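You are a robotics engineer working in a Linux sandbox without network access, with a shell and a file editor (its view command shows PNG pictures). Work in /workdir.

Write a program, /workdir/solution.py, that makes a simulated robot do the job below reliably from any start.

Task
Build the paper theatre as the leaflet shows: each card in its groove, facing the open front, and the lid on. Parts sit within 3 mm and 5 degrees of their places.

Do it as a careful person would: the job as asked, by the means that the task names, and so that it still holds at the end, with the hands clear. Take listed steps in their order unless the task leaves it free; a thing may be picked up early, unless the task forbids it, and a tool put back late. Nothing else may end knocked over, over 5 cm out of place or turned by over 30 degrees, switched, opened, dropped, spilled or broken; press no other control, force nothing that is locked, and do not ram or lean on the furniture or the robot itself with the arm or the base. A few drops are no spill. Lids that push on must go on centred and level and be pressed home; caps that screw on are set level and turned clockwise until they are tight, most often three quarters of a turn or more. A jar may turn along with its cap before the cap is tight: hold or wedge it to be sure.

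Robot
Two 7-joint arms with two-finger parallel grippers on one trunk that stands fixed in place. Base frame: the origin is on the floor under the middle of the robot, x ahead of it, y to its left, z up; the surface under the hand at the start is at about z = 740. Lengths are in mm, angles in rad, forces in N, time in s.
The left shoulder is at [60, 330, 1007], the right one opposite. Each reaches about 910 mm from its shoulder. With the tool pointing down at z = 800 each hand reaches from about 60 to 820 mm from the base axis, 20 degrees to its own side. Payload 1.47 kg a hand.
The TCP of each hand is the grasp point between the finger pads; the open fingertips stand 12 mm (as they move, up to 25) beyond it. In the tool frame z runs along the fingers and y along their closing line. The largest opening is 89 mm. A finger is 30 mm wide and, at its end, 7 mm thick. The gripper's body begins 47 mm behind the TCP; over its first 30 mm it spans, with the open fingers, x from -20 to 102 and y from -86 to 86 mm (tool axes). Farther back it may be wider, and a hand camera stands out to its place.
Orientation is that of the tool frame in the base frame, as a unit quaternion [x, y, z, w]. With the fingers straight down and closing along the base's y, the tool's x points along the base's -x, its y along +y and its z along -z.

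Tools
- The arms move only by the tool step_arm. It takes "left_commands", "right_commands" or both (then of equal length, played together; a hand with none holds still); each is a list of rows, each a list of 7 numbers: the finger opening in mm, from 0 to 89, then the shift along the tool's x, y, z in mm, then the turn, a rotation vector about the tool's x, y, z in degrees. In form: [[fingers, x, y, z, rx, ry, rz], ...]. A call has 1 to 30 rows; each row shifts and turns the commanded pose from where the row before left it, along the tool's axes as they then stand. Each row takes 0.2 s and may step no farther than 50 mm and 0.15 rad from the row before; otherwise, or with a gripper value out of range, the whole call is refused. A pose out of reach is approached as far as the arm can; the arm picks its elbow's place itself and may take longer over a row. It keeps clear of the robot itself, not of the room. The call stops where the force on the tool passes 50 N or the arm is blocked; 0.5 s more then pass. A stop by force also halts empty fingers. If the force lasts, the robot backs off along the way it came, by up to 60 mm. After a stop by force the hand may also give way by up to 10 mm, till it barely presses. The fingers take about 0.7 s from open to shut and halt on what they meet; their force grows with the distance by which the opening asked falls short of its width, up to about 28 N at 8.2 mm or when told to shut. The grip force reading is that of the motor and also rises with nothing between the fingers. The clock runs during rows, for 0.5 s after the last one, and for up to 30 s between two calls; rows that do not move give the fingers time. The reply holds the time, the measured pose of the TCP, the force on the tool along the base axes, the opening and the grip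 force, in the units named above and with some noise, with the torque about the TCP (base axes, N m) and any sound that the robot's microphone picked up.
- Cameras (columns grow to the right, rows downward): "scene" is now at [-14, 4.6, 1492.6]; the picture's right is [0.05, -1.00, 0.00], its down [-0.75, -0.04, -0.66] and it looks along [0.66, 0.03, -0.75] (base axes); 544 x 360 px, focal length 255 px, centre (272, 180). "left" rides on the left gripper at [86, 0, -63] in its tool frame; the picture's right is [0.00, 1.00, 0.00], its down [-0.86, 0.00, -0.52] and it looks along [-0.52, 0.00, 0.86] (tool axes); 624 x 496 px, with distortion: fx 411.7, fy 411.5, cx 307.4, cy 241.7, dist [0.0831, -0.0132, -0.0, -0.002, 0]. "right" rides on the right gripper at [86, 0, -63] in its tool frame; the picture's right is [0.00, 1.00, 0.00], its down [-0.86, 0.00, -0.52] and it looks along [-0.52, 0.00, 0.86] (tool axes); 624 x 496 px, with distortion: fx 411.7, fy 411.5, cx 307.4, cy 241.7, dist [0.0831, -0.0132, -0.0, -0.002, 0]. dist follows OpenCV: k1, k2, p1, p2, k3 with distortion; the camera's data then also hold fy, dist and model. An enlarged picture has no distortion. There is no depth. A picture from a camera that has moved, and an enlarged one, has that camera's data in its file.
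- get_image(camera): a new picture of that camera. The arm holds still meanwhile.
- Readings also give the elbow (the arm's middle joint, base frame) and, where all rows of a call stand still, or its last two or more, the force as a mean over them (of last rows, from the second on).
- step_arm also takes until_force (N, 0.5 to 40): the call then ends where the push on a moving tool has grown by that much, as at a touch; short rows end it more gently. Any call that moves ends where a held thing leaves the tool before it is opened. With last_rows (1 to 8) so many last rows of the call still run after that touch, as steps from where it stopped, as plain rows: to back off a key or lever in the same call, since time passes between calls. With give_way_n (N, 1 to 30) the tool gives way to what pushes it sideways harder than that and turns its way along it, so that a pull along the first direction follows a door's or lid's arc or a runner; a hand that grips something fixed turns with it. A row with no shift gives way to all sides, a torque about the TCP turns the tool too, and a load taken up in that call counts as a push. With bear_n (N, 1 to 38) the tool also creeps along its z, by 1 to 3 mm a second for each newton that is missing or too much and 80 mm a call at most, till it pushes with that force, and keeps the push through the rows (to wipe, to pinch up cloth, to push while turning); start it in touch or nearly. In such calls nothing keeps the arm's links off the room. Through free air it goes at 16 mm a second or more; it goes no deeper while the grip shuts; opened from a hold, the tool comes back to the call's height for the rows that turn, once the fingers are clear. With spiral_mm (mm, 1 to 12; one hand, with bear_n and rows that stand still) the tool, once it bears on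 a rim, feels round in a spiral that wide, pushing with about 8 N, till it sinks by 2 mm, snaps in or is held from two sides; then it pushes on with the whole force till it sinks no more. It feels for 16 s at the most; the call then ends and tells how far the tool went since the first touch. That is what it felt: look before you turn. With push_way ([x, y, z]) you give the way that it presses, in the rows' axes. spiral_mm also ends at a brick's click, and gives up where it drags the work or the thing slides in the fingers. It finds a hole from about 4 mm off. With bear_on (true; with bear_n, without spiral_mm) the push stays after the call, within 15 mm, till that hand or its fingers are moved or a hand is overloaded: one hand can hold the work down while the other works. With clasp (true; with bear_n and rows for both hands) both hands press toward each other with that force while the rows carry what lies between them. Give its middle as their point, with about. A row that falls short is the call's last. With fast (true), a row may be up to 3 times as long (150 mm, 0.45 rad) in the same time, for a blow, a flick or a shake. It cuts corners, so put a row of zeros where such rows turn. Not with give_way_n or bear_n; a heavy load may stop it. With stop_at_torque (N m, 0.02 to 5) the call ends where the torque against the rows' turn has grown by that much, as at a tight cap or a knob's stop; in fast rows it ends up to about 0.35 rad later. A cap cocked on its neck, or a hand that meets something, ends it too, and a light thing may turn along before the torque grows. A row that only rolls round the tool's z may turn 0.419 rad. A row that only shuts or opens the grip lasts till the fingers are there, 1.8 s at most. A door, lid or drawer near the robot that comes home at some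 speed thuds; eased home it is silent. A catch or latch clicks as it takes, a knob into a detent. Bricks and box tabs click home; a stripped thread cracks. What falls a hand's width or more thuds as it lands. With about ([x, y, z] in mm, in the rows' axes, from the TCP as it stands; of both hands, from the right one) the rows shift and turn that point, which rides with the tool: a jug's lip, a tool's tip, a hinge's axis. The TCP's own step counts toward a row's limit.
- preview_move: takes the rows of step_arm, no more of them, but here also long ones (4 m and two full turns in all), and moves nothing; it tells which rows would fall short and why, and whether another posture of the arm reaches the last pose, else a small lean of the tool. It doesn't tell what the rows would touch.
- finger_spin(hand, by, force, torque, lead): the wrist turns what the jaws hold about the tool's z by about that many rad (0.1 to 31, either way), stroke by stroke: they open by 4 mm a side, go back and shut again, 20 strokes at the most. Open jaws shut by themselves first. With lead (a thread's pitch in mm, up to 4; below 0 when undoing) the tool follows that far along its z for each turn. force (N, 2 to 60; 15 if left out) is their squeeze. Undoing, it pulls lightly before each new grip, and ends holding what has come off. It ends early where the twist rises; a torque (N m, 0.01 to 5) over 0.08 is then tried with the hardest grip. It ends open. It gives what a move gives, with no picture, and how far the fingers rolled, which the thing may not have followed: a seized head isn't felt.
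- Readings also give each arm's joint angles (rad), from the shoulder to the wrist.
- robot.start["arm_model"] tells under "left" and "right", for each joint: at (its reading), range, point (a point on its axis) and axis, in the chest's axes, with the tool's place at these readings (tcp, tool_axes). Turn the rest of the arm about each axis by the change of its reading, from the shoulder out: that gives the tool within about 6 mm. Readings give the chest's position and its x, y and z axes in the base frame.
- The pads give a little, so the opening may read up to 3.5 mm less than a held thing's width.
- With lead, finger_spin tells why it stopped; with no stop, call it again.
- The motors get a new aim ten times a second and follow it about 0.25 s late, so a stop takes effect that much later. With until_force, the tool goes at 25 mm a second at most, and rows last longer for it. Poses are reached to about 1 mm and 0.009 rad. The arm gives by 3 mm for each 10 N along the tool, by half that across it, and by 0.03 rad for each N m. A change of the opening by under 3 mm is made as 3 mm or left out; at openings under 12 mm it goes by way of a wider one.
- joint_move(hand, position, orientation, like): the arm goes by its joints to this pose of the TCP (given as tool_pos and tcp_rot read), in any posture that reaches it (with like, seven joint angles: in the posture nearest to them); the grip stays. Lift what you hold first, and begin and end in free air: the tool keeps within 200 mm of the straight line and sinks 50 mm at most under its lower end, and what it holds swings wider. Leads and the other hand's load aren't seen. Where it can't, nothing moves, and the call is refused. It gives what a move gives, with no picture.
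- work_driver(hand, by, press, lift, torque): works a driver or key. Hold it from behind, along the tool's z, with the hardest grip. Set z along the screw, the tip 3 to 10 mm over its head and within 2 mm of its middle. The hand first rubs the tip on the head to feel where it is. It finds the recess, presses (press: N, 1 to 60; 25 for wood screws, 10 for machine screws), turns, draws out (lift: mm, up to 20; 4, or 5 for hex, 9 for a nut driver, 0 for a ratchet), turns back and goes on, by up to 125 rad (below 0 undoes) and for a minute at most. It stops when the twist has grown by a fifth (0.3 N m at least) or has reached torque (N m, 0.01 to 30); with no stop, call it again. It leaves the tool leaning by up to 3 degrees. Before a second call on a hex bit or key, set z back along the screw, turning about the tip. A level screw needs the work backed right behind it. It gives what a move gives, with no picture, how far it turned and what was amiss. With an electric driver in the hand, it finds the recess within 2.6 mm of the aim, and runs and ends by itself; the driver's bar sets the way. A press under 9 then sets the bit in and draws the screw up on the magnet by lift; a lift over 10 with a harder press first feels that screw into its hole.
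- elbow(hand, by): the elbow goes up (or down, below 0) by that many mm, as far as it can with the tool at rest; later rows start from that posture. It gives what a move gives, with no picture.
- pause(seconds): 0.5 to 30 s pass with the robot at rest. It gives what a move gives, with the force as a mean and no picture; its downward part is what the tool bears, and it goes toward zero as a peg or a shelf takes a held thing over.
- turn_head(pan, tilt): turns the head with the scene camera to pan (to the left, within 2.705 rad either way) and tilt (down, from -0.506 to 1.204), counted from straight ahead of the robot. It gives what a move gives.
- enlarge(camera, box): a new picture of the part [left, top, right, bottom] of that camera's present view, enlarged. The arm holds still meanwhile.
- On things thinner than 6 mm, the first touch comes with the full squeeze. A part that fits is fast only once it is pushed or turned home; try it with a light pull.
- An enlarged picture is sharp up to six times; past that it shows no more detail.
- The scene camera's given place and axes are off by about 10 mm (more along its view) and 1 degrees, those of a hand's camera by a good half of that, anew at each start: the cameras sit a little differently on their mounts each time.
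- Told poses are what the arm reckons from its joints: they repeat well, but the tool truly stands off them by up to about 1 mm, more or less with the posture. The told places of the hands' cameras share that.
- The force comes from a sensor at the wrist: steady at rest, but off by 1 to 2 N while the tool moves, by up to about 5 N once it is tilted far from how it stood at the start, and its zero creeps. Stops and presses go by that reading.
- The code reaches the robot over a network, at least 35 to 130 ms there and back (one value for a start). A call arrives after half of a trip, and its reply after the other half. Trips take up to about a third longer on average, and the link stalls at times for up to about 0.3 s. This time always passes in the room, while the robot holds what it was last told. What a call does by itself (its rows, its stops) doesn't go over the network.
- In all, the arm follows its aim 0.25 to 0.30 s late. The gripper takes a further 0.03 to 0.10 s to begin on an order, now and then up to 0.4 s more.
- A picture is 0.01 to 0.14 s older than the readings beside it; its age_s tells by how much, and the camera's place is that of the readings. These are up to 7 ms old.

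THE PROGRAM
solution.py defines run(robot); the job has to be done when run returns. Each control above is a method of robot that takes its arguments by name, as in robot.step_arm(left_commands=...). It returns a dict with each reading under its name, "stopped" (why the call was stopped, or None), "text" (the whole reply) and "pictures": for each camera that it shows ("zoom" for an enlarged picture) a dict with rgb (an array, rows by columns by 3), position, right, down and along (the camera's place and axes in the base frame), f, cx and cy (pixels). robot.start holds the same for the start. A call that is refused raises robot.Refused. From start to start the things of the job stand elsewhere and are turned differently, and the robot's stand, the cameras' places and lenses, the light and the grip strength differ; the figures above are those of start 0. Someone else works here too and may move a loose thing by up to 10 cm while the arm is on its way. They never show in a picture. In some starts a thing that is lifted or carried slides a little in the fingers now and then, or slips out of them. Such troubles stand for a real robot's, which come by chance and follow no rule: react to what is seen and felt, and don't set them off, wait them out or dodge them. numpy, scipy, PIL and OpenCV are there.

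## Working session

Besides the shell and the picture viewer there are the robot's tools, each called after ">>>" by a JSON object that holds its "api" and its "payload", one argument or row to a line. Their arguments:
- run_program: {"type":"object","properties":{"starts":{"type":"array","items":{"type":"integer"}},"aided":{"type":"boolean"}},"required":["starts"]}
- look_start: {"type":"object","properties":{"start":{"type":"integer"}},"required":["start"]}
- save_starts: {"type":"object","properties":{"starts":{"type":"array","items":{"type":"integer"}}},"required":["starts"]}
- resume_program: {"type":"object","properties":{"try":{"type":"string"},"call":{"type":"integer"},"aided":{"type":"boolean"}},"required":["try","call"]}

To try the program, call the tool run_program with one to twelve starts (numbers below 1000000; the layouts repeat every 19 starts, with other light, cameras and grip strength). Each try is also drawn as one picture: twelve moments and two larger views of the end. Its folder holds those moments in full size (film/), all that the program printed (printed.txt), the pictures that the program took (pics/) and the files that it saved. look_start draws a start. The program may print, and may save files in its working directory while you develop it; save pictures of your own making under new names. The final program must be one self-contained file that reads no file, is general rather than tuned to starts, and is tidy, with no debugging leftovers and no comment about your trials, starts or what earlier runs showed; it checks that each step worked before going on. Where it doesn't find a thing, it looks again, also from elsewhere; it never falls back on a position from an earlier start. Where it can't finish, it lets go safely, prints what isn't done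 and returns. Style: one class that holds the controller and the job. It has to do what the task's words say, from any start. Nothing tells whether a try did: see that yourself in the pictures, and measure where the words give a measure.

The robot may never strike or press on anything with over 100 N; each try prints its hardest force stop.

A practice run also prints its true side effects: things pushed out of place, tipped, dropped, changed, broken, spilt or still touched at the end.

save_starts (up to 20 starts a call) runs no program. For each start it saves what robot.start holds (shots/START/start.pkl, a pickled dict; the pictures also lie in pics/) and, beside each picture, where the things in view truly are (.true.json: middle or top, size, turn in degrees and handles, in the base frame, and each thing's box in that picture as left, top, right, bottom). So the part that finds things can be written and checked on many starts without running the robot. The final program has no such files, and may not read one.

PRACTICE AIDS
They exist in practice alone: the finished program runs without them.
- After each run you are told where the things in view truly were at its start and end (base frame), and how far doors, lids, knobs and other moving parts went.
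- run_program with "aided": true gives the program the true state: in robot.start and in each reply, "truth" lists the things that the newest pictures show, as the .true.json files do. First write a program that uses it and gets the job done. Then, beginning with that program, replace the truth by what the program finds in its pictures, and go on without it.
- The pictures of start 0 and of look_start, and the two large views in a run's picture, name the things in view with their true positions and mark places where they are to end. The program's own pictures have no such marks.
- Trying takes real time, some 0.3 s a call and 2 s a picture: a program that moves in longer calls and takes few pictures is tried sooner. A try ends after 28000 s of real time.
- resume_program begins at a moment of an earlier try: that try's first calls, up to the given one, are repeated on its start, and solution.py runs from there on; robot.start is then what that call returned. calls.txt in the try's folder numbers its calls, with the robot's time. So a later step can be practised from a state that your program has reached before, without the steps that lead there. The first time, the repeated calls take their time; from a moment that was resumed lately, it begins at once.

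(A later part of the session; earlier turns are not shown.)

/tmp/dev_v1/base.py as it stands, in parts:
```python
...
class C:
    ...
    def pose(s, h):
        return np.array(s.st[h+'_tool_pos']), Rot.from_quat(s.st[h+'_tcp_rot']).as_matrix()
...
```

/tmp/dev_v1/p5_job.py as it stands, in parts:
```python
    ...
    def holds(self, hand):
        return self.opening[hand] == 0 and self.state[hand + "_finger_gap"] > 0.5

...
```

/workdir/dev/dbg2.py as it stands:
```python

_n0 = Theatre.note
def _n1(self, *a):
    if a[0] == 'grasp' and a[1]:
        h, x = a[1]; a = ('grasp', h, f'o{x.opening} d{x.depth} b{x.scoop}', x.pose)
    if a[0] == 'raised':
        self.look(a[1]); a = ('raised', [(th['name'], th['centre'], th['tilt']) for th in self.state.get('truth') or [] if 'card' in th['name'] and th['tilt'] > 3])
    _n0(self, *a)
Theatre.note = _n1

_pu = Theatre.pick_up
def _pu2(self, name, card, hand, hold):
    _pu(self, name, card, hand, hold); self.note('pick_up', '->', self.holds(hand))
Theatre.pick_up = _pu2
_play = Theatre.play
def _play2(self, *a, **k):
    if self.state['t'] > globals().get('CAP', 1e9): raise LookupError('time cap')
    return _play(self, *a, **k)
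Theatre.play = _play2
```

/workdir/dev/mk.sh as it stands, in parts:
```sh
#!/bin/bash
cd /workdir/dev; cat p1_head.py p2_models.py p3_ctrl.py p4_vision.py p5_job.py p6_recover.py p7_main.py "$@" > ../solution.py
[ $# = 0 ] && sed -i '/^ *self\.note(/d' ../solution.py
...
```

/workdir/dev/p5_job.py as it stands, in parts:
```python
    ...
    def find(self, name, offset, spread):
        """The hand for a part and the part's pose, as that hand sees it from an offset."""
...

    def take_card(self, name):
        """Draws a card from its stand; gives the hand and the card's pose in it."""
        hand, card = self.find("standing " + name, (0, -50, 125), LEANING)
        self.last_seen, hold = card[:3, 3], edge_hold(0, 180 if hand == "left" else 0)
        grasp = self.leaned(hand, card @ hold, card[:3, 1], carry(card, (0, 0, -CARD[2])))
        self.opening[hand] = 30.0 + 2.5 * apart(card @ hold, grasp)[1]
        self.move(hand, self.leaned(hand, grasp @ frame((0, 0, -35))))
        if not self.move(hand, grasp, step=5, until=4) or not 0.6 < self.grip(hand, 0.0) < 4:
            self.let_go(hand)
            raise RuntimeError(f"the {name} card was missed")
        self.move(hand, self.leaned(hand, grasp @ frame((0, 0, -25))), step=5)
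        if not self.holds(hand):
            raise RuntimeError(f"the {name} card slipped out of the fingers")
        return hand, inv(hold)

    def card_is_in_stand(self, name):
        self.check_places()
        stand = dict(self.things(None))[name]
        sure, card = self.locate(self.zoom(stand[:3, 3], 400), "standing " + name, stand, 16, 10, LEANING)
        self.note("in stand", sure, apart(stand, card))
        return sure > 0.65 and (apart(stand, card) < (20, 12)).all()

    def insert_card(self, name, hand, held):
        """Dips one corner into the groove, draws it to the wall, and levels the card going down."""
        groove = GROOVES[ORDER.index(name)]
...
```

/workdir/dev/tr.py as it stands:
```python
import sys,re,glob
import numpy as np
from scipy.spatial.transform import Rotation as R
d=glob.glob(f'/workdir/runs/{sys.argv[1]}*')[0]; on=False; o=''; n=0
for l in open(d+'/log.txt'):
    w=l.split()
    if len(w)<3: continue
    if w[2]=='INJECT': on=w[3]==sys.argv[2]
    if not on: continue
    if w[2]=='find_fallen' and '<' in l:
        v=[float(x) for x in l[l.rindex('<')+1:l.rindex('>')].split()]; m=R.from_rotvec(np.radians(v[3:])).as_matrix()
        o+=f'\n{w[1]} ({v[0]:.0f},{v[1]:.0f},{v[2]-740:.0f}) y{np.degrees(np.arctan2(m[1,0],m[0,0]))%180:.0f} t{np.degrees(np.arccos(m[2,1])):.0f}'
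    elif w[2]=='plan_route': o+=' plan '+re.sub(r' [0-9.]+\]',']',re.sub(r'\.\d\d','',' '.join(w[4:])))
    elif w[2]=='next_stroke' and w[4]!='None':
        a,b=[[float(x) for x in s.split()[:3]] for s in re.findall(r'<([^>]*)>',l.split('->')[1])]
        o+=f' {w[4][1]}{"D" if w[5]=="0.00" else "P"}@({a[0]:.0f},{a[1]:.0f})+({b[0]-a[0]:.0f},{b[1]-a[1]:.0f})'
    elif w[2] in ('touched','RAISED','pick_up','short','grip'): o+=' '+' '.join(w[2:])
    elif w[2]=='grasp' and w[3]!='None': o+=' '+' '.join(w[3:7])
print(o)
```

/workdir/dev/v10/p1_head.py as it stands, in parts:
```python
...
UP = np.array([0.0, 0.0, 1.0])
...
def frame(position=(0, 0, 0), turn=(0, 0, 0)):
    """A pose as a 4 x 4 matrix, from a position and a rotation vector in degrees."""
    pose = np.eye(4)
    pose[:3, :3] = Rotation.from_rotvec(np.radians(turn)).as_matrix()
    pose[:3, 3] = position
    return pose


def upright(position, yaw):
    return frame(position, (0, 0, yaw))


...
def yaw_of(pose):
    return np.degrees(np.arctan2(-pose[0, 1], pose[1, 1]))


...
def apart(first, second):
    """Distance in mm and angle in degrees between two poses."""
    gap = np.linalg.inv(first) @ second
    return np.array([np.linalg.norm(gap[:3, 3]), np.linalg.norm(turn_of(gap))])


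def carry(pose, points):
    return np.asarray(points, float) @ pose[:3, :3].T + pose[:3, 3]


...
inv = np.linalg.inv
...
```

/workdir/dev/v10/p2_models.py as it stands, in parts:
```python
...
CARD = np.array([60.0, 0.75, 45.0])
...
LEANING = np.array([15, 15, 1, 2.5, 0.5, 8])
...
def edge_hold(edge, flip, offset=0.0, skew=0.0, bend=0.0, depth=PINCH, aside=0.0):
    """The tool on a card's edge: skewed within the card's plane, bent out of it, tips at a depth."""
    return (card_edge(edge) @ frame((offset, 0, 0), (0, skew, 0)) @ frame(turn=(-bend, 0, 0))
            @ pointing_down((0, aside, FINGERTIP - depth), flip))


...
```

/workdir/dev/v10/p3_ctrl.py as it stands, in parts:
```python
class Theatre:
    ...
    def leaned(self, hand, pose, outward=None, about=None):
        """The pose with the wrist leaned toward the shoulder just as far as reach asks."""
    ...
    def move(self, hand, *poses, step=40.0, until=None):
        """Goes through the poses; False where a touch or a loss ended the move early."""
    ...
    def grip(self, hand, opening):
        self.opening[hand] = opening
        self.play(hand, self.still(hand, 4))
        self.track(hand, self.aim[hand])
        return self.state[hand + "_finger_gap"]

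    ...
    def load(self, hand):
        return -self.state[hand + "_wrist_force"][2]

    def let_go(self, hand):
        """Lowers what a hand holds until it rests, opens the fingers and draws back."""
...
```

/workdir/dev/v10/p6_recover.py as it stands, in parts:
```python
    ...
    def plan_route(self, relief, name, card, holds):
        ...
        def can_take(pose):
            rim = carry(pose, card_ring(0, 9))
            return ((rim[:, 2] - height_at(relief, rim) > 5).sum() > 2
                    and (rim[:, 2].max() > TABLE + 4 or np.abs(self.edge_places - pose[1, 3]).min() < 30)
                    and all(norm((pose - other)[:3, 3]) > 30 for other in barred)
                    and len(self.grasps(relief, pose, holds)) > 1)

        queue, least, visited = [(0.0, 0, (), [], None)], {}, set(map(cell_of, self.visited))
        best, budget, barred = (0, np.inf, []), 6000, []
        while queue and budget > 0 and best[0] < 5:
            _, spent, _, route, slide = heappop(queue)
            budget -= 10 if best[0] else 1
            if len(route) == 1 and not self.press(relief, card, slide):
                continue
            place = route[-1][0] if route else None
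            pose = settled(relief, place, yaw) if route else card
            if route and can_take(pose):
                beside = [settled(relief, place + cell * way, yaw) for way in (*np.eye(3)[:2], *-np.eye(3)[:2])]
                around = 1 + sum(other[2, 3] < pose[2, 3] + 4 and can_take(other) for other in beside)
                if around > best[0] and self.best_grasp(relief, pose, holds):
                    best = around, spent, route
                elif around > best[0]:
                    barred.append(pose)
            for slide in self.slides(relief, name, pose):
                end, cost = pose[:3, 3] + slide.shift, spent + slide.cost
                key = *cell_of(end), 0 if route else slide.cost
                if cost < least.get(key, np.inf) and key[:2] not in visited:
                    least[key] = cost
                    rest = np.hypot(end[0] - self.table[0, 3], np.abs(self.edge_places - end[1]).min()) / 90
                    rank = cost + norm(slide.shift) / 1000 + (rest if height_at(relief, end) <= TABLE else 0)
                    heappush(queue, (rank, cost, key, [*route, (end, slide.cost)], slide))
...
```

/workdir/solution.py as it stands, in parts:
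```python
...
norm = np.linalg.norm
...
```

```bash
cd /workdir/runs; for d in 092_*; do echo $d; grep -E "EXP|STOP" $d/log.txt | cut -c1-150; done
```

```text
092_start362
131.3 #58 EXP arch 0 seen -2.56 held -0.00 1.70 [0.10 0.20 0.50 0.50]
148.0 #68 EXP arch -5 seen -0.01 held -5.00 1.70 [0.10 0.20 2.90 3.00]
   STOP #69 step_arm: stopped in row 4 (left hand): the force on the tool changed by as much as w F [0.2, -0.4, 0.2] [-0.4, -0.2, 0.3] T [0.01, 0.04, 
166.5 #79 EXP arch 5 seen -2.41 held 5.00 1.70 [-0.10 -0.20 0.20 0.40]
240.9 #115 EXP arch -2.50 seen 3.73 held -2.50 1.70 [0.20 0.00 0.20 0.30]
266.4 #129 EXP arch 2.50 seen -2.81 held 2.50 1.70 [-0.10 -0.20 0.10 0.00]
283.9 #139 EXP orchard 0 seen -0.08 held 0.00 1.30 [-0.30 -0.10 0.10 0.20]
300.5 #149 EXP orchard -5 seen -0.11 held -5.00 1.70 [0.00 -0.10 0.20 0.00]
   STOP #150 step_arm: stopped in row 3 (left hand): the force on the tool changed by as much as w F [0.8, -0.2, -1.4] [0.0, -0.4, 0.4] T [0.05, 0.01,
317.5 #160 EXP orchard 5 seen -2.86 held 5.00 1.70 [-0.20 -0.50 3.40 3.30]
333.5 #170 EXP orchard -2.50 seen 2.59 held -2.50 1.70 [-0.10 -0.20 0.20 0.00]
349.8 #180 EXP orchard 2.50 seen -2.90 held 2.50 1.70 [-0.20 -0.10 0.30 0.20]
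368.6 #191 EXP sky 0 seen 1.57 held 0.00 1.70 [-0.20 -0.10 0.50 0.20]
384.7 #201 EXP sky -5 seen -0.23 held -5.00 1.70 [0.20 0.00 3.70 3.50]
401.1 #211 EXP sky 5 seen -2.35 held 5.00 1.70 [-0.30 -0.30 -0.30 -0.40]
417.3 #221 EXP sky -2.50 seen 2.64 held -2.50 1.70 [0.20 0.10 0.20 0.20]
433.6 #231 EXP sky 2.50 seen -2.96 held 2.50 1.70 [-0.30 -0.20 0.10 0.20]
450.4 #241 EXP fence 0 seen 2.71 held 0.00 1.30 [-0.40 -0.40 -0.10 -0.10]
466.4 #251 EXP fence -5 seen -0.14 held -5.00 1.70 [0.00 0.00 4.80 4.70]
482.8 #261 EXP fence 5 seen -0.09 held 5.00 1.70 [-0.50 -0.30 -0.10 0.00]
499.1 #271 EXP fence -2.50 seen -0.22 held -2.50 1.30 [-0.20 -0.30 -0.20 0.00]
515.4 #281 EXP fence 2.50 seen -3.03 held 2.50 1.70 [-0.30 -0.20 -0.10 -0.10]
092_start369
183.2 #86 EXP arch 0 seen -1.91 held 0.00 1.50 [0.00 -0.30 0.10 0.10]
199.1 #96 EXP arch -5 seen -0.36 held -5.00 1.50 [0.20 0.00 3.00 3.10]
215.2 #106 EXP arch 5 seen 2.09 held 5.00 1.50 [-0.30 -0.30 2.30 -0.80]
230.9 #116 EXP arch -2.50 seen -0.44 held -2.50 1.50 [-0.10 -0.10 0.50 0.30]
   STOP #117 step_arm: stopped in row 3 (left hand): the force on the tool changed by as much as w F [-0.2, 0.1, 0.5] [0.0, -0.2, -0.3] T [-0.02, 0.0,
247.8 #127 EXP arch 2.50 seen -2.17 held 2.50 1.50 [0.10 -0.10 -0.70 -0.90]
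   STOP #128 step_arm: stopped in row 3 (left hand): the force on the tool changed by as much as w F [-0.8, 0.3, 0.7] [0.0, -0.3, -0.1] T [-0.03, 0.06
265.7 #138 EXP orchard 0 seen 2.58 held -0.00 1.20 [-0.10 -0.20 -0.10 0.00]
281.5 #148 EXP orchard -5 seen 2.56 held -5.00 1.20 [-0.20 -0.30 0.10 0.00]
   STOP #149 step_arm: stopped in row 4 (left hand): the force on the tool changed by as much as w F [0.1, 0.3, -0.2] [0.0, -0.1, -0.3] T [-0.01, -0.0
298.4 #159 EXP orchard 5 seen 1.03 held 5.00 1.50 [-0.10 -0.50 3.20 3.10]
314.1 #169 EXP orchard -2.50 seen -0.35 held -2.50 1.50 [-0.10 -0.30 0.00 -0.10]
330.0 #179 EXP orchard 2.50 seen -3.09 held 2.50 1.20 [-0.30 -0.10 -0.10 0.00]
348.6 #190 EXP sky 0 seen 1.69 held 0.00 1.50 [-0.10 -0.20 0.10 0.20]
364.7 #200 EXP sky -5 seen -0.07 held -5.00 1.50 [0.00 0.10 3.80 3.50]
380.7 #210 EXP sky 5 seen 0.03 held 5.00 1.50 [-0.10 -0.30 3.00 0.10]
396.6 #220 EXP sky -2.50 seen -0.23 held -2.50 1.50 [0.10 0.00 0.10 0.00]
412.6 #230 EXP sky 2.50 seen -2.45 held 2.50 1.50 [0.00 0.00 0.00 0.10]
429.1 #240 EXP fence 0 seen -2.37 held 0.00 1.50 [0.10 0.10 0.10 0.10]
445.1 #250 EXP fence -5 seen -0.15 held -5.00 1.50 [0.10 0.10 4.20 4.50]
460.8 #260 EXP fence 5 seen -0.12 held 5.00 1.50 [0.10 -0.60 -0.20 -0.10]
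476.6 #270 EXP fence -2.50 seen -0.02 held -2.50 1.50 [-0.10 -0.20 -0.20 -0.20]
492.3 #280 EXP fence 2.50 seen -2.61 held 2.50 1.50 [0.30 0.30 0.10 0.20]
092_start375
   STOP #25 step_arm: stopped in row 7 (left hand): the force on the tool changed by as much as w F [0.3, 0.3, -3.4] [0.0, -0.2, 0.3] T [0.0, -0.1, -0
129.4 #57 EXP arch 0 seen -2.55 held 12.50 1.30 [0.10 0.40 2.00 3.00]
   STOP #58 step_arm: stopped in row 3 (left hand): the force on the tool changed by as much as w F [-0.2, 0.1, -0.2] [-0.3, 0.0, 0.6] T [-0.02, 0.18,
147.5 #68 EXP arch -5 seen 2.27 held 11.50 1.60 [0.00 -0.40 2.20 2.50]
   STOP #69 step_arm: stopped in row 4 (left hand): the force on the tool changed by as much as w F [-0.7, -0.1, -0.3] [-0.2, -0.3, 0.3] T [-0.04, 0.2
231.1 #106 EXP arch the standing arch was not found
243.6 #113 EXP arch -2.50 seen 3.36 held 11.50 1.30 [0.30 -0.50 2.50 2.60]
   STOP #114 step_arm: stopped in row 4 (left hand): the force on the tool changed by as much as w F [-0.8, 0.1, 0.0] [-0.1, -0.4, 0.4] T [0.01, 0.2, 
261.7 #124 EXP arch 2.50 seen -0.12 held 10.50 1.60 [0.10 -1.20 2.50 3.00]
279.2 #134 EXP orchard 0 seen -0.11 held 0.00 1.30 [0.00 0.00 0.20 0.20]
295.9 #144 EXP orchard -5 seen -0.12 held -5.00 1.60 [0.00 0.10 2.70 2.80]
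   STOP #145 step_arm: stopped in row 4 (left hand): the force on the tool changed by as much as w F [0.2, 0.2, -2.1] [0.0, -0.1, 0.3] T [-0.02, 0.02,
313.7 #155 EXP orchard 5 seen 1.08 held 5.00 1.60 [-0.20 -0.20 3.00 2.90]
330.1 #165 EXP orchard -2.50 seen 2.61 held -2.50 1.60 [-0.30 -0.30 -0.20 -0.20]
346.6 #175 EXP orchard 2.50 seen -2.97 held 2.50 1.30 [-0.20 -0.30 0.00 -0.10]
366.5 #186 EXP sky 0 seen 1.64 held 4.50 1.60 [-0.20 -0.10 -0.30 -0.10]
383.3 #196 EXP sky -5 seen -0.13 held 4.50 1.60 [-0.10 -0.10 -0.20 0.30]
400.8 #206 EXP sky 5 seen -0.06 held 5.00 1.60 [0.20 -0.10 0.10 0.50]
418.6 #216 EXP sky -2.50 seen -0.24 held 4.50 1.60 [-0.10 0.00 0.50 0.60]
436.5 #226 EXP sky 2.50 seen 0.01 held 5.00 1.60 [0.00 0.00 0.00 0.20]
454.5 #236 EXP fence 0 seen 2.70 held 0.00 1.30 [0.00 0.00 0.20 -0.10]
   STOP #237 step_arm: stopped in row 3 (right hand): the force on the tool changed by as much as  F [0.7, 0.3, -0.1] [-1.3, -0.4, 0.1] T [-0.05, 0.11
472.2 #247 EXP fence -5 seen 1.60 held -4.50 1.60 [0.40 0.40 4.90 0.10]
489.2 #257 EXP fence 5 seen -2.92 held 5.00 1.60 [0.20 -0.10 -0.10 0.10]
506.1 #267 EXP fence -2.50 seen 2.69 held -2.50 1.60 [0.40 0.20 -0.40 -0.40]
522.8 #277 EXP fence 2.50 seen -2.90 held 2.50 1.30 [0.20 0.10 0.10 -0.20]
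   STOP #278 step_arm: stopped in row 3 (right hand): the force on the tool changed by as much as  F [0.7, 0.3, 0.0] [-0.8, -0.9, 0.5] T [-0.05, 0.11,
```

```bash
cd /workdir/dev; python3 - <<'E'
s=open('p5_job.py').read()
a=s.index("    def take_card(self, name):"); b=s.index("    def card_is_in_stand")
s=s[:a]+'''    def take_card(self, name):
        """Draws a card from its stand, as upright as reach allows; gives the hand and the card's pose in it."""
        hand, card = self.find("standing " + name, (0, -50, 125), LEANING)
        self.last_seen, hold = card[:3, 3], edge_hold(0, 180 if hand == "left" else 0)
        foot = carry(card, -CARD[2] * UP)
        grasp = self.leaned(hand, upright(foot + CARD[2] * UP, yaw_of(card)) @ hold, card[:3, 1], foot)
        self.opening[hand] = 30.0 + 2.5 * apart(card @ hold, grasp)[1]
        self.move(hand, self.leaned(hand, grasp @ frame((0, 0, -35))))
        free_load = self.load(hand)
        if not self.move(hand, grasp, step=5, until=4) or not 0.6 < self.grip(hand, 0.0) < 4:
            self.let_go(hand)
            raise RuntimeError(f"the {name} card was missed")
        for rise in (25, 40, 55):
            self.move(hand, self.leaned(hand, grasp @ frame((0, 0, -rise))), step=5)
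            self.note("drawn", name, rise, self.load(hand) - free_load, np.degrees(np.arcsin((grasp @ inv(hold))[2, 1])))
            if not self.holds(hand):
                raise RuntimeError(f"the {name} card slipped out of the fingers")
            if self.load(hand) < free_load + 1.3:
                return hand, inv(hold)
        self.move(hand, grasp, step=5, until=8)
        self.let_go(hand)
        raise RuntimeError(f"the {name} card binds in its stand")

'''+s[b:]
open('p5_job.py','w').write(s)
E
./mk.sh debug.py dbg2.py; grep -h SOUND ../runs/0[5-9]*/log.txt | sed 's/#[0-9]*//' | sort | uniq -c
```

```text
1855 ../solution.py
```

>>> {"api": "run_program", "payload": {
  "starts": [375,394,366,385,374,376],
  "aided": true
}}

```text
start 375: the program ran to its end; ended at 415 s after 199 calls; force stops 0; side effects: none; picture: runs/093_start375/film.png
truly, at the start (base frame, mm): theatre case middle [706.0, 27.0, 791.0], turned -24.0 degrees; sky card middle [789.0, -358.0, 791.0], turned -84.0 degrees; mountain card middle [673.0, 213.0, 791.0], turned -91.0 degrees; pine card middle [755.0, 352.0, 791.0], turned -91.0 degrees; cottage card middle [695.0, -372.0, 791.0], turned -84.0 degrees; orchard card middle [600.0, 354.0, 791.0], turned -91.0 degrees; fence card middle [726.0, -228.0, 791.0], turned -84.0 degrees; arch card middle [831.0, 212.0, 791.0], turned -91.0 degrees; theatre lid middle [594.0, -263.0, 763.0], turned -176.0 degrees; paper theatre parts board middle [669.0, -300.0, 749.0], turned -84.0 degrees
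truly, at the end (base frame, mm): theatre case middle [450.0, 29.0, 791.0], turned -90.0 degrees; sky card middle [491.0, 29.0, 797.0], turned -90.0 degrees; mountain card middle [477.0, 29.0, 797.0], turned -90.0 degrees; pine card middle [462.0, 29.0, 797.0], turned -90.0 degrees; cottage card middle [447.0, 28.0, 797.0], turned -90.0 degrees; orchard card middle [432.0, 29.0, 797.0], turned -90.0 degrees; fence card middle [417.0, 28.0, 797.0], turned -90.0 degrees; arch card middle [402.0, 29.0, 797.0], turned -90.0 degrees; theatre lid middle [450.0, 29.0, 852.0], turned -90.0 degrees; paper theatre parts board middle [669.0, -300.0, 749.0], turned -84.0 degrees; paper theatre parts board middle [709.0, 282.0, 749.0], turned -91.0 degrees
The theatre is built.

start 394: the program ran to its end; ended at 460 s after 222 calls; force stops 0; side effects: none; picture: runs/093_start394/film.png
truly, at the start (base frame, mm): theatre case middle [706.0, 27.0, 791.0], turned -24.0 degrees; sky card middle [789.0, -358.0, 791.0], turned -84.0 degrees; mountain card middle [673.0, 213.0, 791.0], turned -91.0 degrees; pine card middle [755.0, 352.0, 791.0], turned -91.0 degrees; cottage card middle [695.0, -372.0, 791.0], turned -84.0 degrees; orchard card middle [600.0, 354.0, 791.0], turned -91.0 degrees; fence card middle [725.0, -229.0, 791.0], turned -84.0 degrees; arch card middle [831.0, 211.0, 791.0], turned -91.0 degrees; theatre lid middle [594.0, -263.0, 763.0], turned -176.0 degrees; paper theatre parts board middle [669.0, -300.0, 749.0], turned -84.0 degrees
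truly, at the end (base frame, mm): theatre case middle [449.0, 29.0, 791.0], turned -89.0 degrees; sky card middle [491.0, 30.0, 797.0], turned -90.0 degrees; mountain card middle [475.0, 29.0, 797.0], turned -89.0 degrees; pine card middle [461.0, 30.0, 797.0], turned -90.0 degrees; cottage card middle [446.0, 29.0, 797.0], turned -89.0 degrees; orchard card middle [431.0, 29.0, 797.0], turned -89.0 degrees; fence card middle [416.0, 28.0, 797.0], turned -90.0 degrees; arch card middle [401.0, 29.0, 797.0], turned -89.0 degrees; theatre lid middle [449.0, 29.0, 852.0], turned -89.0 degrees; paper theatre parts board middle [667.0, -300.0, 749.0], turned -84.0 degrees; paper theatre parts board middle [709.0, 282.0, 749.0], turned -91.0 degrees
The theatre is built.

start 366: the program ran to its end; ended at 463 s after 222 calls; force stops 0; side effects: none; picture: runs/093_start366/film.png
truly, at the start (base frame, mm): theatre case middle [712.0, 101.0, 791.0], turned 119.0 degrees; sky card middle [825.0, -277.0, 791.0], turned -83.0 degrees; mountain card middle [660.0, 319.0, 791.0], turned -93.0 degrees; pine card middle [747.0, 455.0, 791.0], turned -93.0 degrees; cottage card middle [732.0, -294.0, 791.0], turned -83.0 degrees; orchard card middle [592.0, 463.0, 791.0], turned -93.0 degrees; fence card middle [758.0, -150.0, 791.0], turned -83.0 degrees; arch card middle [818.0, 311.0, 791.0], turned -93.0 degrees; theatre lid middle [617.0, -178.0, 763.0], turned -83.0 degrees
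truly, at the end (base frame, mm): theatre case middle [449.0, 31.0, 791.0], turned -90.0 degrees; sky card middle [491.0, 31.0, 797.0], turned -90.0 degrees; mountain card middle [476.0, 31.0, 797.0], turned -90.0 degrees; pine card middle [461.0, 31.0, 797.0], turned -90.0 degrees; cottage card middle [446.0, 32.0, 797.0], turned -90.0 degrees; orchard card middle [431.0, 32.0, 797.0], turned -90.0 degrees; fence card middle [416.0, 32.0, 797.0], turned -91.0 degrees; arch card middle [401.0, 32.0, 797.0], turned -90.0 degrees; theatre lid middle [450.0, 31.0, 852.0], turned -90.0 degrees; paper theatre parts board middle [702.0, 387.0, 749.0], turned -93.0 degrees; paper theatre parts board middle [698.0, -224.0, 749.0], turned -82.0 degrees
The theatre is built.

start 385: the program ran to its end; ended at 406 s after 201 calls; force stops 0; side effects: none; picture: runs/093_start385/film.png
truly, at the start (base frame, mm): theatre case middle [712.0, 101.0, 791.0], turned 119.0 degrees; sky card middle [825.0, -277.0, 791.0], turned -83.0 degrees; mountain card middle [660.0, 320.0, 791.0], turned -93.0 degrees; pine card middle [747.0, 455.0, 791.0], turned -93.0 degrees; cottage card middle [732.0, -294.0, 791.0], turned -83.0 degrees; orchard card middle [592.0, 464.0, 791.0], turned -93.0 degrees; fence card middle [758.0, -149.0, 791.0], turned -83.0 degrees; arch card middle [818.0, 311.0, 791.0], turned -93.0 degrees; theatre lid middle [617.0, -178.0, 763.0], turned -83.0 degrees; paper theatre parts board middle [703.0, -222.0, 749.0], turned -83.0 degrees
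truly, at the end (base frame, mm): theatre case middle [450.0, 28.0, 791.0], turned -90.0 degrees; sky card middle [492.0, 28.0, 797.0], turned -90.0 degrees; mountain card middle [477.0, 28.0, 797.0], turned -90.0 degrees; pine card middle [463.0, 28.0, 797.0], turned -90.0 degrees; cottage card middle [447.0, 29.0, 797.0], turned -90.0 degrees; orchard card middle [432.0, 28.0, 797.0], turned -90.0 degrees; fence card middle [418.0, 28.0, 797.0], turned -90.0 degrees; arch card middle [402.0, 28.0, 797.0], turned -90.0 degrees; theatre lid middle [451.0, 28.0, 852.0], turned -90.0 degrees; paper theatre parts board middle [701.0, 387.0, 749.0], turned -93.0 degrees; paper theatre parts board middle [698.0, -222.0, 749.0], turned -83.0 degrees
The theatre is built.

start 374: the program ran to its end; ended at 427 s after 216 calls; force stops 0; side effects: none; picture: runs/093_start374/film.png
truly, at the start (base frame, mm): theatre case middle [707.0, 52.0, 791.0], turned 20.0 degrees; sky card middle [753.0, -347.0, 791.0], turned -97.0 degrees; mountain card middle [618.0, 260.0, 791.0], turned -91.0 degrees; pine card middle [700.0, 399.0, 791.0], turned -91.0 degrees; cottage card middle [658.0, -340.0, 791.0], turned -97.0 degrees; orchard card middle [545.0, 401.0, 791.0], turned -91.0 degrees; fence card middle [720.0, -207.0, 791.0], turned -97.0 degrees; arch card middle [776.0, 257.0, 791.0], turned -91.0 degrees; theatre lid middle [577.0, -199.0, 763.0], turned -97.0 degrees; paper theatre parts board middle [660.0, 329.0, 749.0], turned -91.0 degrees
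truly, at the end (base frame, mm): theatre case middle [451.0, 30.0, 791.0], turned -90.0 degrees; sky card middle [492.0, 31.0, 797.0], turned -90.0 degrees; mountain card middle [478.0, 30.0, 797.0], turned -90.0 degrees; pine card middle [463.0, 31.0, 797.0], turned -90.0 degrees; cottage card middle [448.0, 30.0, 797.0], turned -91.0 degrees; orchard card middle [432.0, 30.0, 797.0], turned -90.0 degrees; fence card middle [417.0, 31.0, 797.0], turned -90.0 degrees; arch card middle [403.0, 31.0, 797.0], turned -90.0 degrees; theatre lid middle [451.0, 31.0, 852.0], turned -90.0 degrees; paper theatre parts board middle [660.0, 329.0, 749.0], turned -91.0 degrees; paper theatre parts board middle [649.0, -264.0, 749.0], turned -97.0 degrees
Trying again, as the lid was missed.
The theatre is built.

start 376: the program ran to its end; ended at 397 s after 200 calls; force stops 0; side effects: none; picture: runs/093_start376/film.png
truly, at the start (base frame, mm): theatre case middle [666.0, 2.0, 791.0], turned 69.0 degrees; sky card middle [735.0, -326.0, 791.0], turned -78.0 degrees; mountain card middle [614.0, 227.0, 791.0], turned -85.0 degrees; pine card middle [681.0, 373.0, 791.0], turned -85.0 degrees; cottage card middle [643.0, -352.0, 791.0], turned -78.0 degrees; orchard card middle [527.0, 360.0, 791.0], turned -85.0 degrees; fence card middle [657.0, -205.0, 791.0], turned -78.0 degrees; arch card middle [771.0, 240.0, 791.0], turned -85.0 degrees; theatre lid middle [519.0, -246.0, 763.0], turned -78.0 degrees; paper theatre parts board middle [609.0, -282.0, 749.0], turned -78.0 degrees; paper theatre parts board middle [649.0, 300.0, 749.0], turned -85.0 degrees
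truly, at the end (base frame, mm): theatre case middle [450.0, 29.0, 791.0], turned -90.0 degrees; sky card middle [492.0, 29.0, 797.0], turned -90.0 degrees; mountain card middle [477.0, 29.0, 797.0], turned -90.0 degrees; pine card middle [462.0, 29.0, 797.0], turned -90.0 degrees; cottage card middle [447.0, 29.0, 797.0], turned -90.0 degrees; orchard card middle [432.0, 29.0, 797.0], turned -90.0 degrees; fence card middle [417.0, 30.0, 797.0], turned -90.0 degrees; arch card middle [402.0, 30.0, 797.0], turned -90.0 degrees; theatre lid middle [451.0, 29.0, 852.0], turned -90.0 degrees; paper theatre parts board middle [649.0, 300.0, 749.0], turned -85.0 degrees; paper theatre parts board middle [609.0, -282.0, 749.0], turned -78.0 degrees
The theatre is built.
```

```bash
cd /workdir/runs; for d in 093_*; do echo $d; grep -E "drawn|STOP|SOUND" $d/log.txt | cut -c1-150; done; grep -B8 -A6 "lid was missed" 093_start374/log.txt | cut -c1-200
```

```text
093_start366
188.2 #80 drawn sky 25 3.10 10.50
190.1 #81 drawn sky 40 0.30 10.50
224.2 #99 drawn mountain 25 0.40 0.00
257.5 #117 drawn pine 25 -0.10 0.00
292.2 #135 drawn cottage 25 0.20 0.00
325.9 #153 drawn orchard 25 -0.30 -0.00
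361.5 #171 drawn fence 25 0.40 1.50
400.4 #191 drawn arch 25 0.20 8.50
093_start374
125.9 #56 drawn sky 25 0.10 0.00
159.9 #74 drawn mountain 25 0.60 0.00
192.6 #92 drawn pine 25 0.30 -0.00
226.0 #110 drawn cottage 25 0.20 0.00
259.3 #128 drawn orchard 25 0.10 0.00
296.6 #148 drawn fence 25 -0.40 0.00
334.3 #168 drawn arch 25 0.00 2.50
   STOP #211 step_arm: stopped in row 13 (right hand): the force on the tool changed by as much as F [0.2, -0.3, 0.0] [-0.6, -0.3, 0.0] T [0.04, 0.03,
093_start375
128.8 #55 drawn sky 25 0.20 4.50
164.9 #73 drawn mountain 25 0.10 0.00
199.2 #91 drawn pine 25 0.30 0.00
237.1 #111 drawn cottage 25 0.10 0.00
272.0 #129 drawn orchard 25 -0.30 0.00
307.7 #147 drawn fence 25 0.40 0.00
347.2 #167 drawn arch 25 2.80 12.50
349.1 #168 drawn arch 40 0.30 12.50
093_start376
128.0 #56 drawn sky 25 -0.10 0.00
162.0 #74 drawn mountain 25 0.20 0.00
194.7 #92 drawn pine 25 0.30 0.00
227.7 #110 drawn cottage 25 0.30 0.00
261.3 #128 drawn orchard 25 0.00 0.00
294.8 #146 drawn fence 25 0.50 0.00
332.5 #166 drawn arch 25 0.20 1.50
   STOP #195 step_arm: stopped in row 16 (right hand): the force on the tool changed by as much as F [-0.1, -0.2, 0.0] [0.1, 0.0, 0.4] T [0.04, -0.01,
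093_start385
134.7 #58 drawn sky 25 2.90 10.50
136.5 #59 drawn sky 40 0.30 10.50
170.4 #77 drawn mountain 25 -0.10 0.00
203.2 #95 drawn pine 25 0.00 -0.00
237.6 #113 drawn cottage 25 0.30 0.00
270.6 #131 drawn orchard 25 0.10 0.00
305.6 #149 drawn fence 25 0.00 1.50
344.3 #169 drawn arch 25 0.10 8.50
   STOP #196 step_arm: stopped in row 14 (right hand): the force on the tool changed by as much as F [0.5, -0.2, -0.2] [0.2, 0.2, 0.0] T [0.03, 0.07, 
093_start394
183.0 #79 drawn sky 25 0.10 4.00
218.0 #97 drawn mountain 25 0.20 -0.00
251.3 #115 drawn pine 25 0.40 0.00
285.5 #133 drawn cottage 25 0.40 0.00
320.2 #151 drawn orchard 25 -0.10 0.00
355.0 #169 drawn fence 25 0.10 0.00
393.7 #189 drawn arch 25 2.60 12.50
395.6 #190 drawn arch 40 -0.30 12.50
   STOP #217 step_arm: stopped in row 14 (right hand): the force on the tool changed by as much as F [-0.3, 0.3, -0.1] [0.0, 0.0, 0.2] T [-0.05, -0.03
```

```bash
cd /workdir/runs; tail -32 093_start374/log.txt | cut -c1-200; grep -l "lid was missed" 0[5-9]*/printed.txt | wc -l; ls -d 0[5-9]*_* | wc -l; cat 0[5-9]*/printed.txt | grep -v "slipped out" | sort | uniq -c | sort -rn | head -30
```

```text
340.2 #174 sight arch [0.93 0.89] <1.20 -48.35 156.90 0.05 3.93 -0.20> <1.56 -0.25 51.41 179.96 0.28 -0.32> <450.32 30.11 740.00 -0.01 0.02 -90.30>
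351.9 #178 grip left 20.00 -> 20.00
356.1 #180 locate view63:scene case -> [0.93 <449.36 30.97 739.96 0.08 -0.07 -90.02>]
356.1 #180 seated arch [0.96 0.88] <0.01 -48.05 57.21 -0.05 0.23 -0.01>
356.1 #180 card_is_seated arch -> True
356.1 #180 locate view19:scene lid -> [0.10 <555.81 258.89 749.59 3.80 2.00 90.07>]
356.1 #180 locate view20:scene lid -> [0.45 <579.80 -179.02 756.83 0.25 -0.28 -96.95>]
356.1 #180 locate view21:scene lid -> [1.00 <577.10 -198.28 757.30 0.29 -0.15 -96.95>]
361.9 #182 locate view64:right lid -> [1.00 <574.78 -197.72 757.70 -0.05 0.07 -96.96>]
369.4 #185 grip right 0.00 -> 0.00
371.1 #186 grip right 18.00 -> 18.00
376.5 #189 locate view65:scene case -> [0.99 <449.48 31.04 739.93 0.06 -0.03 -90.03>]
376.5 #190 locate view66:scene lid -> [1.00 <633.68 -215.13 757.99 0.06 -0.06 -99.44>]
376.5 #191 locate view67:scene big set -> [0.99 <661.77 331.52 739.91 -0.19 0.53 -90.56>]
376.5 #192 locate view68:scene small set -> [1.00 <651.76 -262.66 739.91 -0.47 0.36 -97.14>]
390.9 #198 locate view69:right lid -> [1.00 <632.05 -214.53 758.24 -0.32 -0.27 -99.37>]
390.9 #198 locate view70:right lid -> [1.00 <632.20 -214.81 757.70 -0.00 0.41 -99.38>]
390.9 #198 locate view71:right lid -> [1.00 <632.47 -215.15 757.52 0.34 0.02 -99.27>]
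390.9 #198 fallen lid 1.00 1.00 <632.22 -214.75 758.03 0.07 0.19 -99.34>
401.0 #201 grip right 0.00 -> 21.50
406.0 #205 locate view73:right lid -> [0.79 <452.83 28.58 887.73 -0.16 4.53 -90.36>]
406.0 #205 locate view72:scene case -> [0.97 <449.42 30.88 739.89 0.02 -0.08 -90.08>]
406.0 #205 sight lid [0.92 0.99] <2.33 4.36 147.33 -2.70 2.78 -0.38> <-0.08 -1.19 26.86 89.81 155.83 -0.30> <447.79 30.86 740.39 -0.22 0.19 -90.01>
408.2 #208 locate view75:right lid -> [0.79 <451.35 28.51 866.24 -0.07 5.10 -90.09>]
408.2 #208 locate view74:scene case -> [0.94 <449.24 31.11 739.91 0.01 -0.03 -89.83>]
408.2 #208 sight lid [0.83 0.99] <2.66 2.35 126.25 -3.23 3.27 -0.41> <0.28 -1.10 26.82 89.97 155.78 -0.18> <449.02 31.11 740.00 -0.00 -0.02 -89.74>
   STOP #211 step_arm: stopped in row 13 (right hand): the force on the tool changed by as much as F [0.2, -0.3, 0.0] [-0.6, -0.3, 0.0] T [0.04, 0.03, 0.03] [-0.02, -0.06, -0.05] gap 20.0 21.5
419.1 #212 lid down <-0.65 0.00 107.28 -0.13 0.06 -0.09>
420.9 #213 grip right 50.00 -> 50.50
423.3 #215 locate view76:right lid -> [1.00 <448.96 31.43 846.51 -0.19 0.03 -89.75>]
423.3 #215 lid on 1.00 <-0.31 -0.05 -0.19 -0.15 -0.08 -0.01>
real 313
5
204
    144 The theatre is built.
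     10 LookupError: time cap
      9 Trying again, as the left arm fell short of its aim.
      7 Trying again, as the fence could not be lined up with the case.
      6 Trying again, as a place is out of the left arm's reach.
      6 Given up, as time cap. Not in place: arch, lid.
      6 Given up, as the sky card could not be taken up. Not in place: sky, mountain, pine, cottage, orchard, fence, arch, lid.
      5 Trying again, as the sky card was not handed over.
      5 Trying again, as the right arm fell short of its aim.
      5 Trying again, as the lid was missed.
      5 Trying again, as a place is out of the right arm's reach.
      4 refused [ 540. -500. 1030.] it found no way there; nothing moved
      4 Trying again, as the cottage card was not handed over.
      3 refused {} it found no way there; nothing moved
      3 refused {'like': [-0.25, 0.15, -0.1, 1.75, 0.0, 1.25, -1.9]} it found no way there; nothing moved
      3 RuntimeError: the left arm fell short of its aim
      3 Given up, as the arch card could not be taken up. Not in place: arch, lid.
      2 refused same it found no way there; nothing moved
      2 refused park_low it found no way there; nothing moved
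      2 refused mid it found no way there; nothing moved
      2 refused meet2 it found no way there; nothing moved
      2 refused meet it found no way there; nothing moved
      2 refused far it found no way there; nothing moved
      2 refused down_low it found no way there; nothing moved
      2 refused down180 it found no way there; nothing moved
      2 refused down it found no way there; nothing moved
      2 [ 508.  -95. 1020.] [ 0.72  0.25 -0.65] [0.602, -0.091, 0.141, 2.18, 2.206, -0.379, -0.415] 1.6 None 903.1
      2 Given up, as the orchard card was not found. Not in place: orchard, fence, arch, lid.
      2 Given up, as the orchard card could not be taken up. Not in place: orchard, fence, arch, lid.
      2 Given up, as the mountain card was not found. Not in place: mountain, pine, cottage, orchard, fence, arch, lid.
```

```bash
cd /workdir/dev; python3 tr.py 090_start377 arch | cut -c1-190 | tail -75
```

```text
#403 (662,306,7) y89 t0 plan [4 [[[614 195]] [[506 197]] [[488 241]] [[476 242]]]] lP@(680,385)+(-47,-115) touched True -0.24 40.00
#424 (641,193,5) y89 t4 lP@(697,180)+(-125,2) touched True -0.09 40.00
#444 (516,195,5) y90 t4 lP@(580,164)+(-16,4) touched True -0.34 40.00
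#461 (502,196,5) y91 t4 plan [3 [[[417 194]] [[484 222]] [[472 222]]]] lP@(566,178)+(-38,13) touched True -0.34 40.00
#481 (466,199,5) y91 t3 plan [5 [[[454 226]]]] plan [1 [[[454 226]]]] grip right 0.00 -> 12.40 grip right 34.00 -> 34.40
#513 (466,199,5) y91 t3 plan [1 [[[454 226]]]] lP@(484,121)+(-12,33) touched True -0.04 40.00
#533 (458,228,6) y91 t4 plan [1 [[[458 215]]]] lP@(445,306)+(0,-17) touched True -0.14 40.00
#552 (453,214,6) y87 t3 plan [2 [[[454 226]] [[464 221]]]] lP@(388,187)+(16,4) touched True -0.04 40.00
#572 (465,214,6) y87 t3 plan [3 [[[465 226]] [[473 217]]]] lP@(401,211)+(16,4) touched True -0.14 40.00
#591 (477,214,6) y87 t4 plan [3 [[[477 225]] [[453 252]]]] lP@(477,135)+(-14,45) touched True -0.34 40.00
#611 (470,255,6) y87 t4 lP@(526,263)+(-23,1) touched True -0.09 40.00
#628 (449,254,5) y87 t4 plan [1 [[[460 220]]]] lP@(423,334)+(12,-39) touched False -5.44 40.00
#643 (449,254,6) y87 t4 lP@(464,332)+(-2,-41) touched True -0.24 40.00
#660 (443,216,5) y88 t4 lP@(380,212)+(22,6) touched True 0.06 40.00
#677 (460,216,6) y87 t3 plan [1 [[[459 204]]]] lP@(476,294)+(-1,-17) touched True -0.24 40.00
#696 (459,203,6) y87 t3 plan [2 [[[468 225]] [[452 232]]]] lP@(460,124)+(-10,33) touched True -0.14 40.00
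#715 (453,231,6) y88 t4 plan [1 [[[451 207]]]] lP@(468,310)+(-1,-29) touched True -0.14 40.00
#734 (450,205,6) y88 t3 plan [1 [[[473 203]]]] lP@(386,196)+(29,-1) touched True -0.04 40.00
#752 (474,202,6) y88 t4 plan [1 [[[468 191]]]] lP@(494,280)+(-5,-16) touched True -0.44 40.00
#772 (472,189,6) y88 t3 plan [1 [[[482 193]]]] lP@(407,173)+(16,4) touched True -0.14 40.00
#791 (483,189,6) y88 t4 plan [1 [[[466 183]]]] lP@(547,194)+(-22,-6) touched True -0.44 40.00
#811 (466,180,6) y95 t3 plan [1 [[[460 190]]]] lP@(503,105)+(-6,16) touched True -0.24 40.00
#830 (462,192,6) y96 t3 plan [1 [[[450 195]]]] lP@(529,168)+(-16,3) touched False -4.54 40.00
#846 (462,191,6) y96 t3 plan [1 [[[451 185]]]] lP@(523,228)+(-16,-6) touched True -0.54 40.00
#867 (449,188,5) y96 t3 plan [1 [[[459 193]]]] lP@(389,150)+(15,6) touched True -0.04 40.00
#886 (460,190,6) y96 t3 plan [1 [[[477 185]]]] lP@(395,201)+(22,-4) touched True 0.16 40.00
#906 (478,188,6) y96 t4 plan [1 [[[454 195]]]] lP@(542,188)+(-28,6) touched True -0.54 40.00
#924 (459,181,5) y109 t3 lP@(484,106)+(-5,16) touched True -0.14 40.00
#941 (452,193,5) y109 t4 plan [5 [[[416 195]] [[336 285]] [[300 393]] [[263 501]] [[215 555]]]] lP@(514,208)+(-41,1) touched True -0.44 40.00
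#959 (415,186,4) y109 t4 lP@(445,113)+(-81,95) touched True -0.04 40.00
#977 (367,288,2) y108 t0 lP@(419,222)+(-80,96)
```

```bash
cd /workdir/dev; python3 - <<'E'
s=open('p6_recover.py').read()
s=s.replace("and all(norm((pose - other)[:3, 3]) > 30 for other in barred)","and all(norm(pose[:3, 3] - other) > 30 for other in barred)")
s=s.replace("best, budget, barred = (0, np.inf, []), 6000, []","best, budget, barred = (0, np.inf, []), 6000, self.visited[:-3]")
s=s.replace("barred.append(pose)","barred.append(pose[:3, 3])")
open('p6_recover.py','w').write(s)
E
./mk.sh; awk 'length>120' ../solution.py; ./mk.sh debug.py dbg2.py
```

```text
1765 ../solution.py
1855 ../solution.py
```

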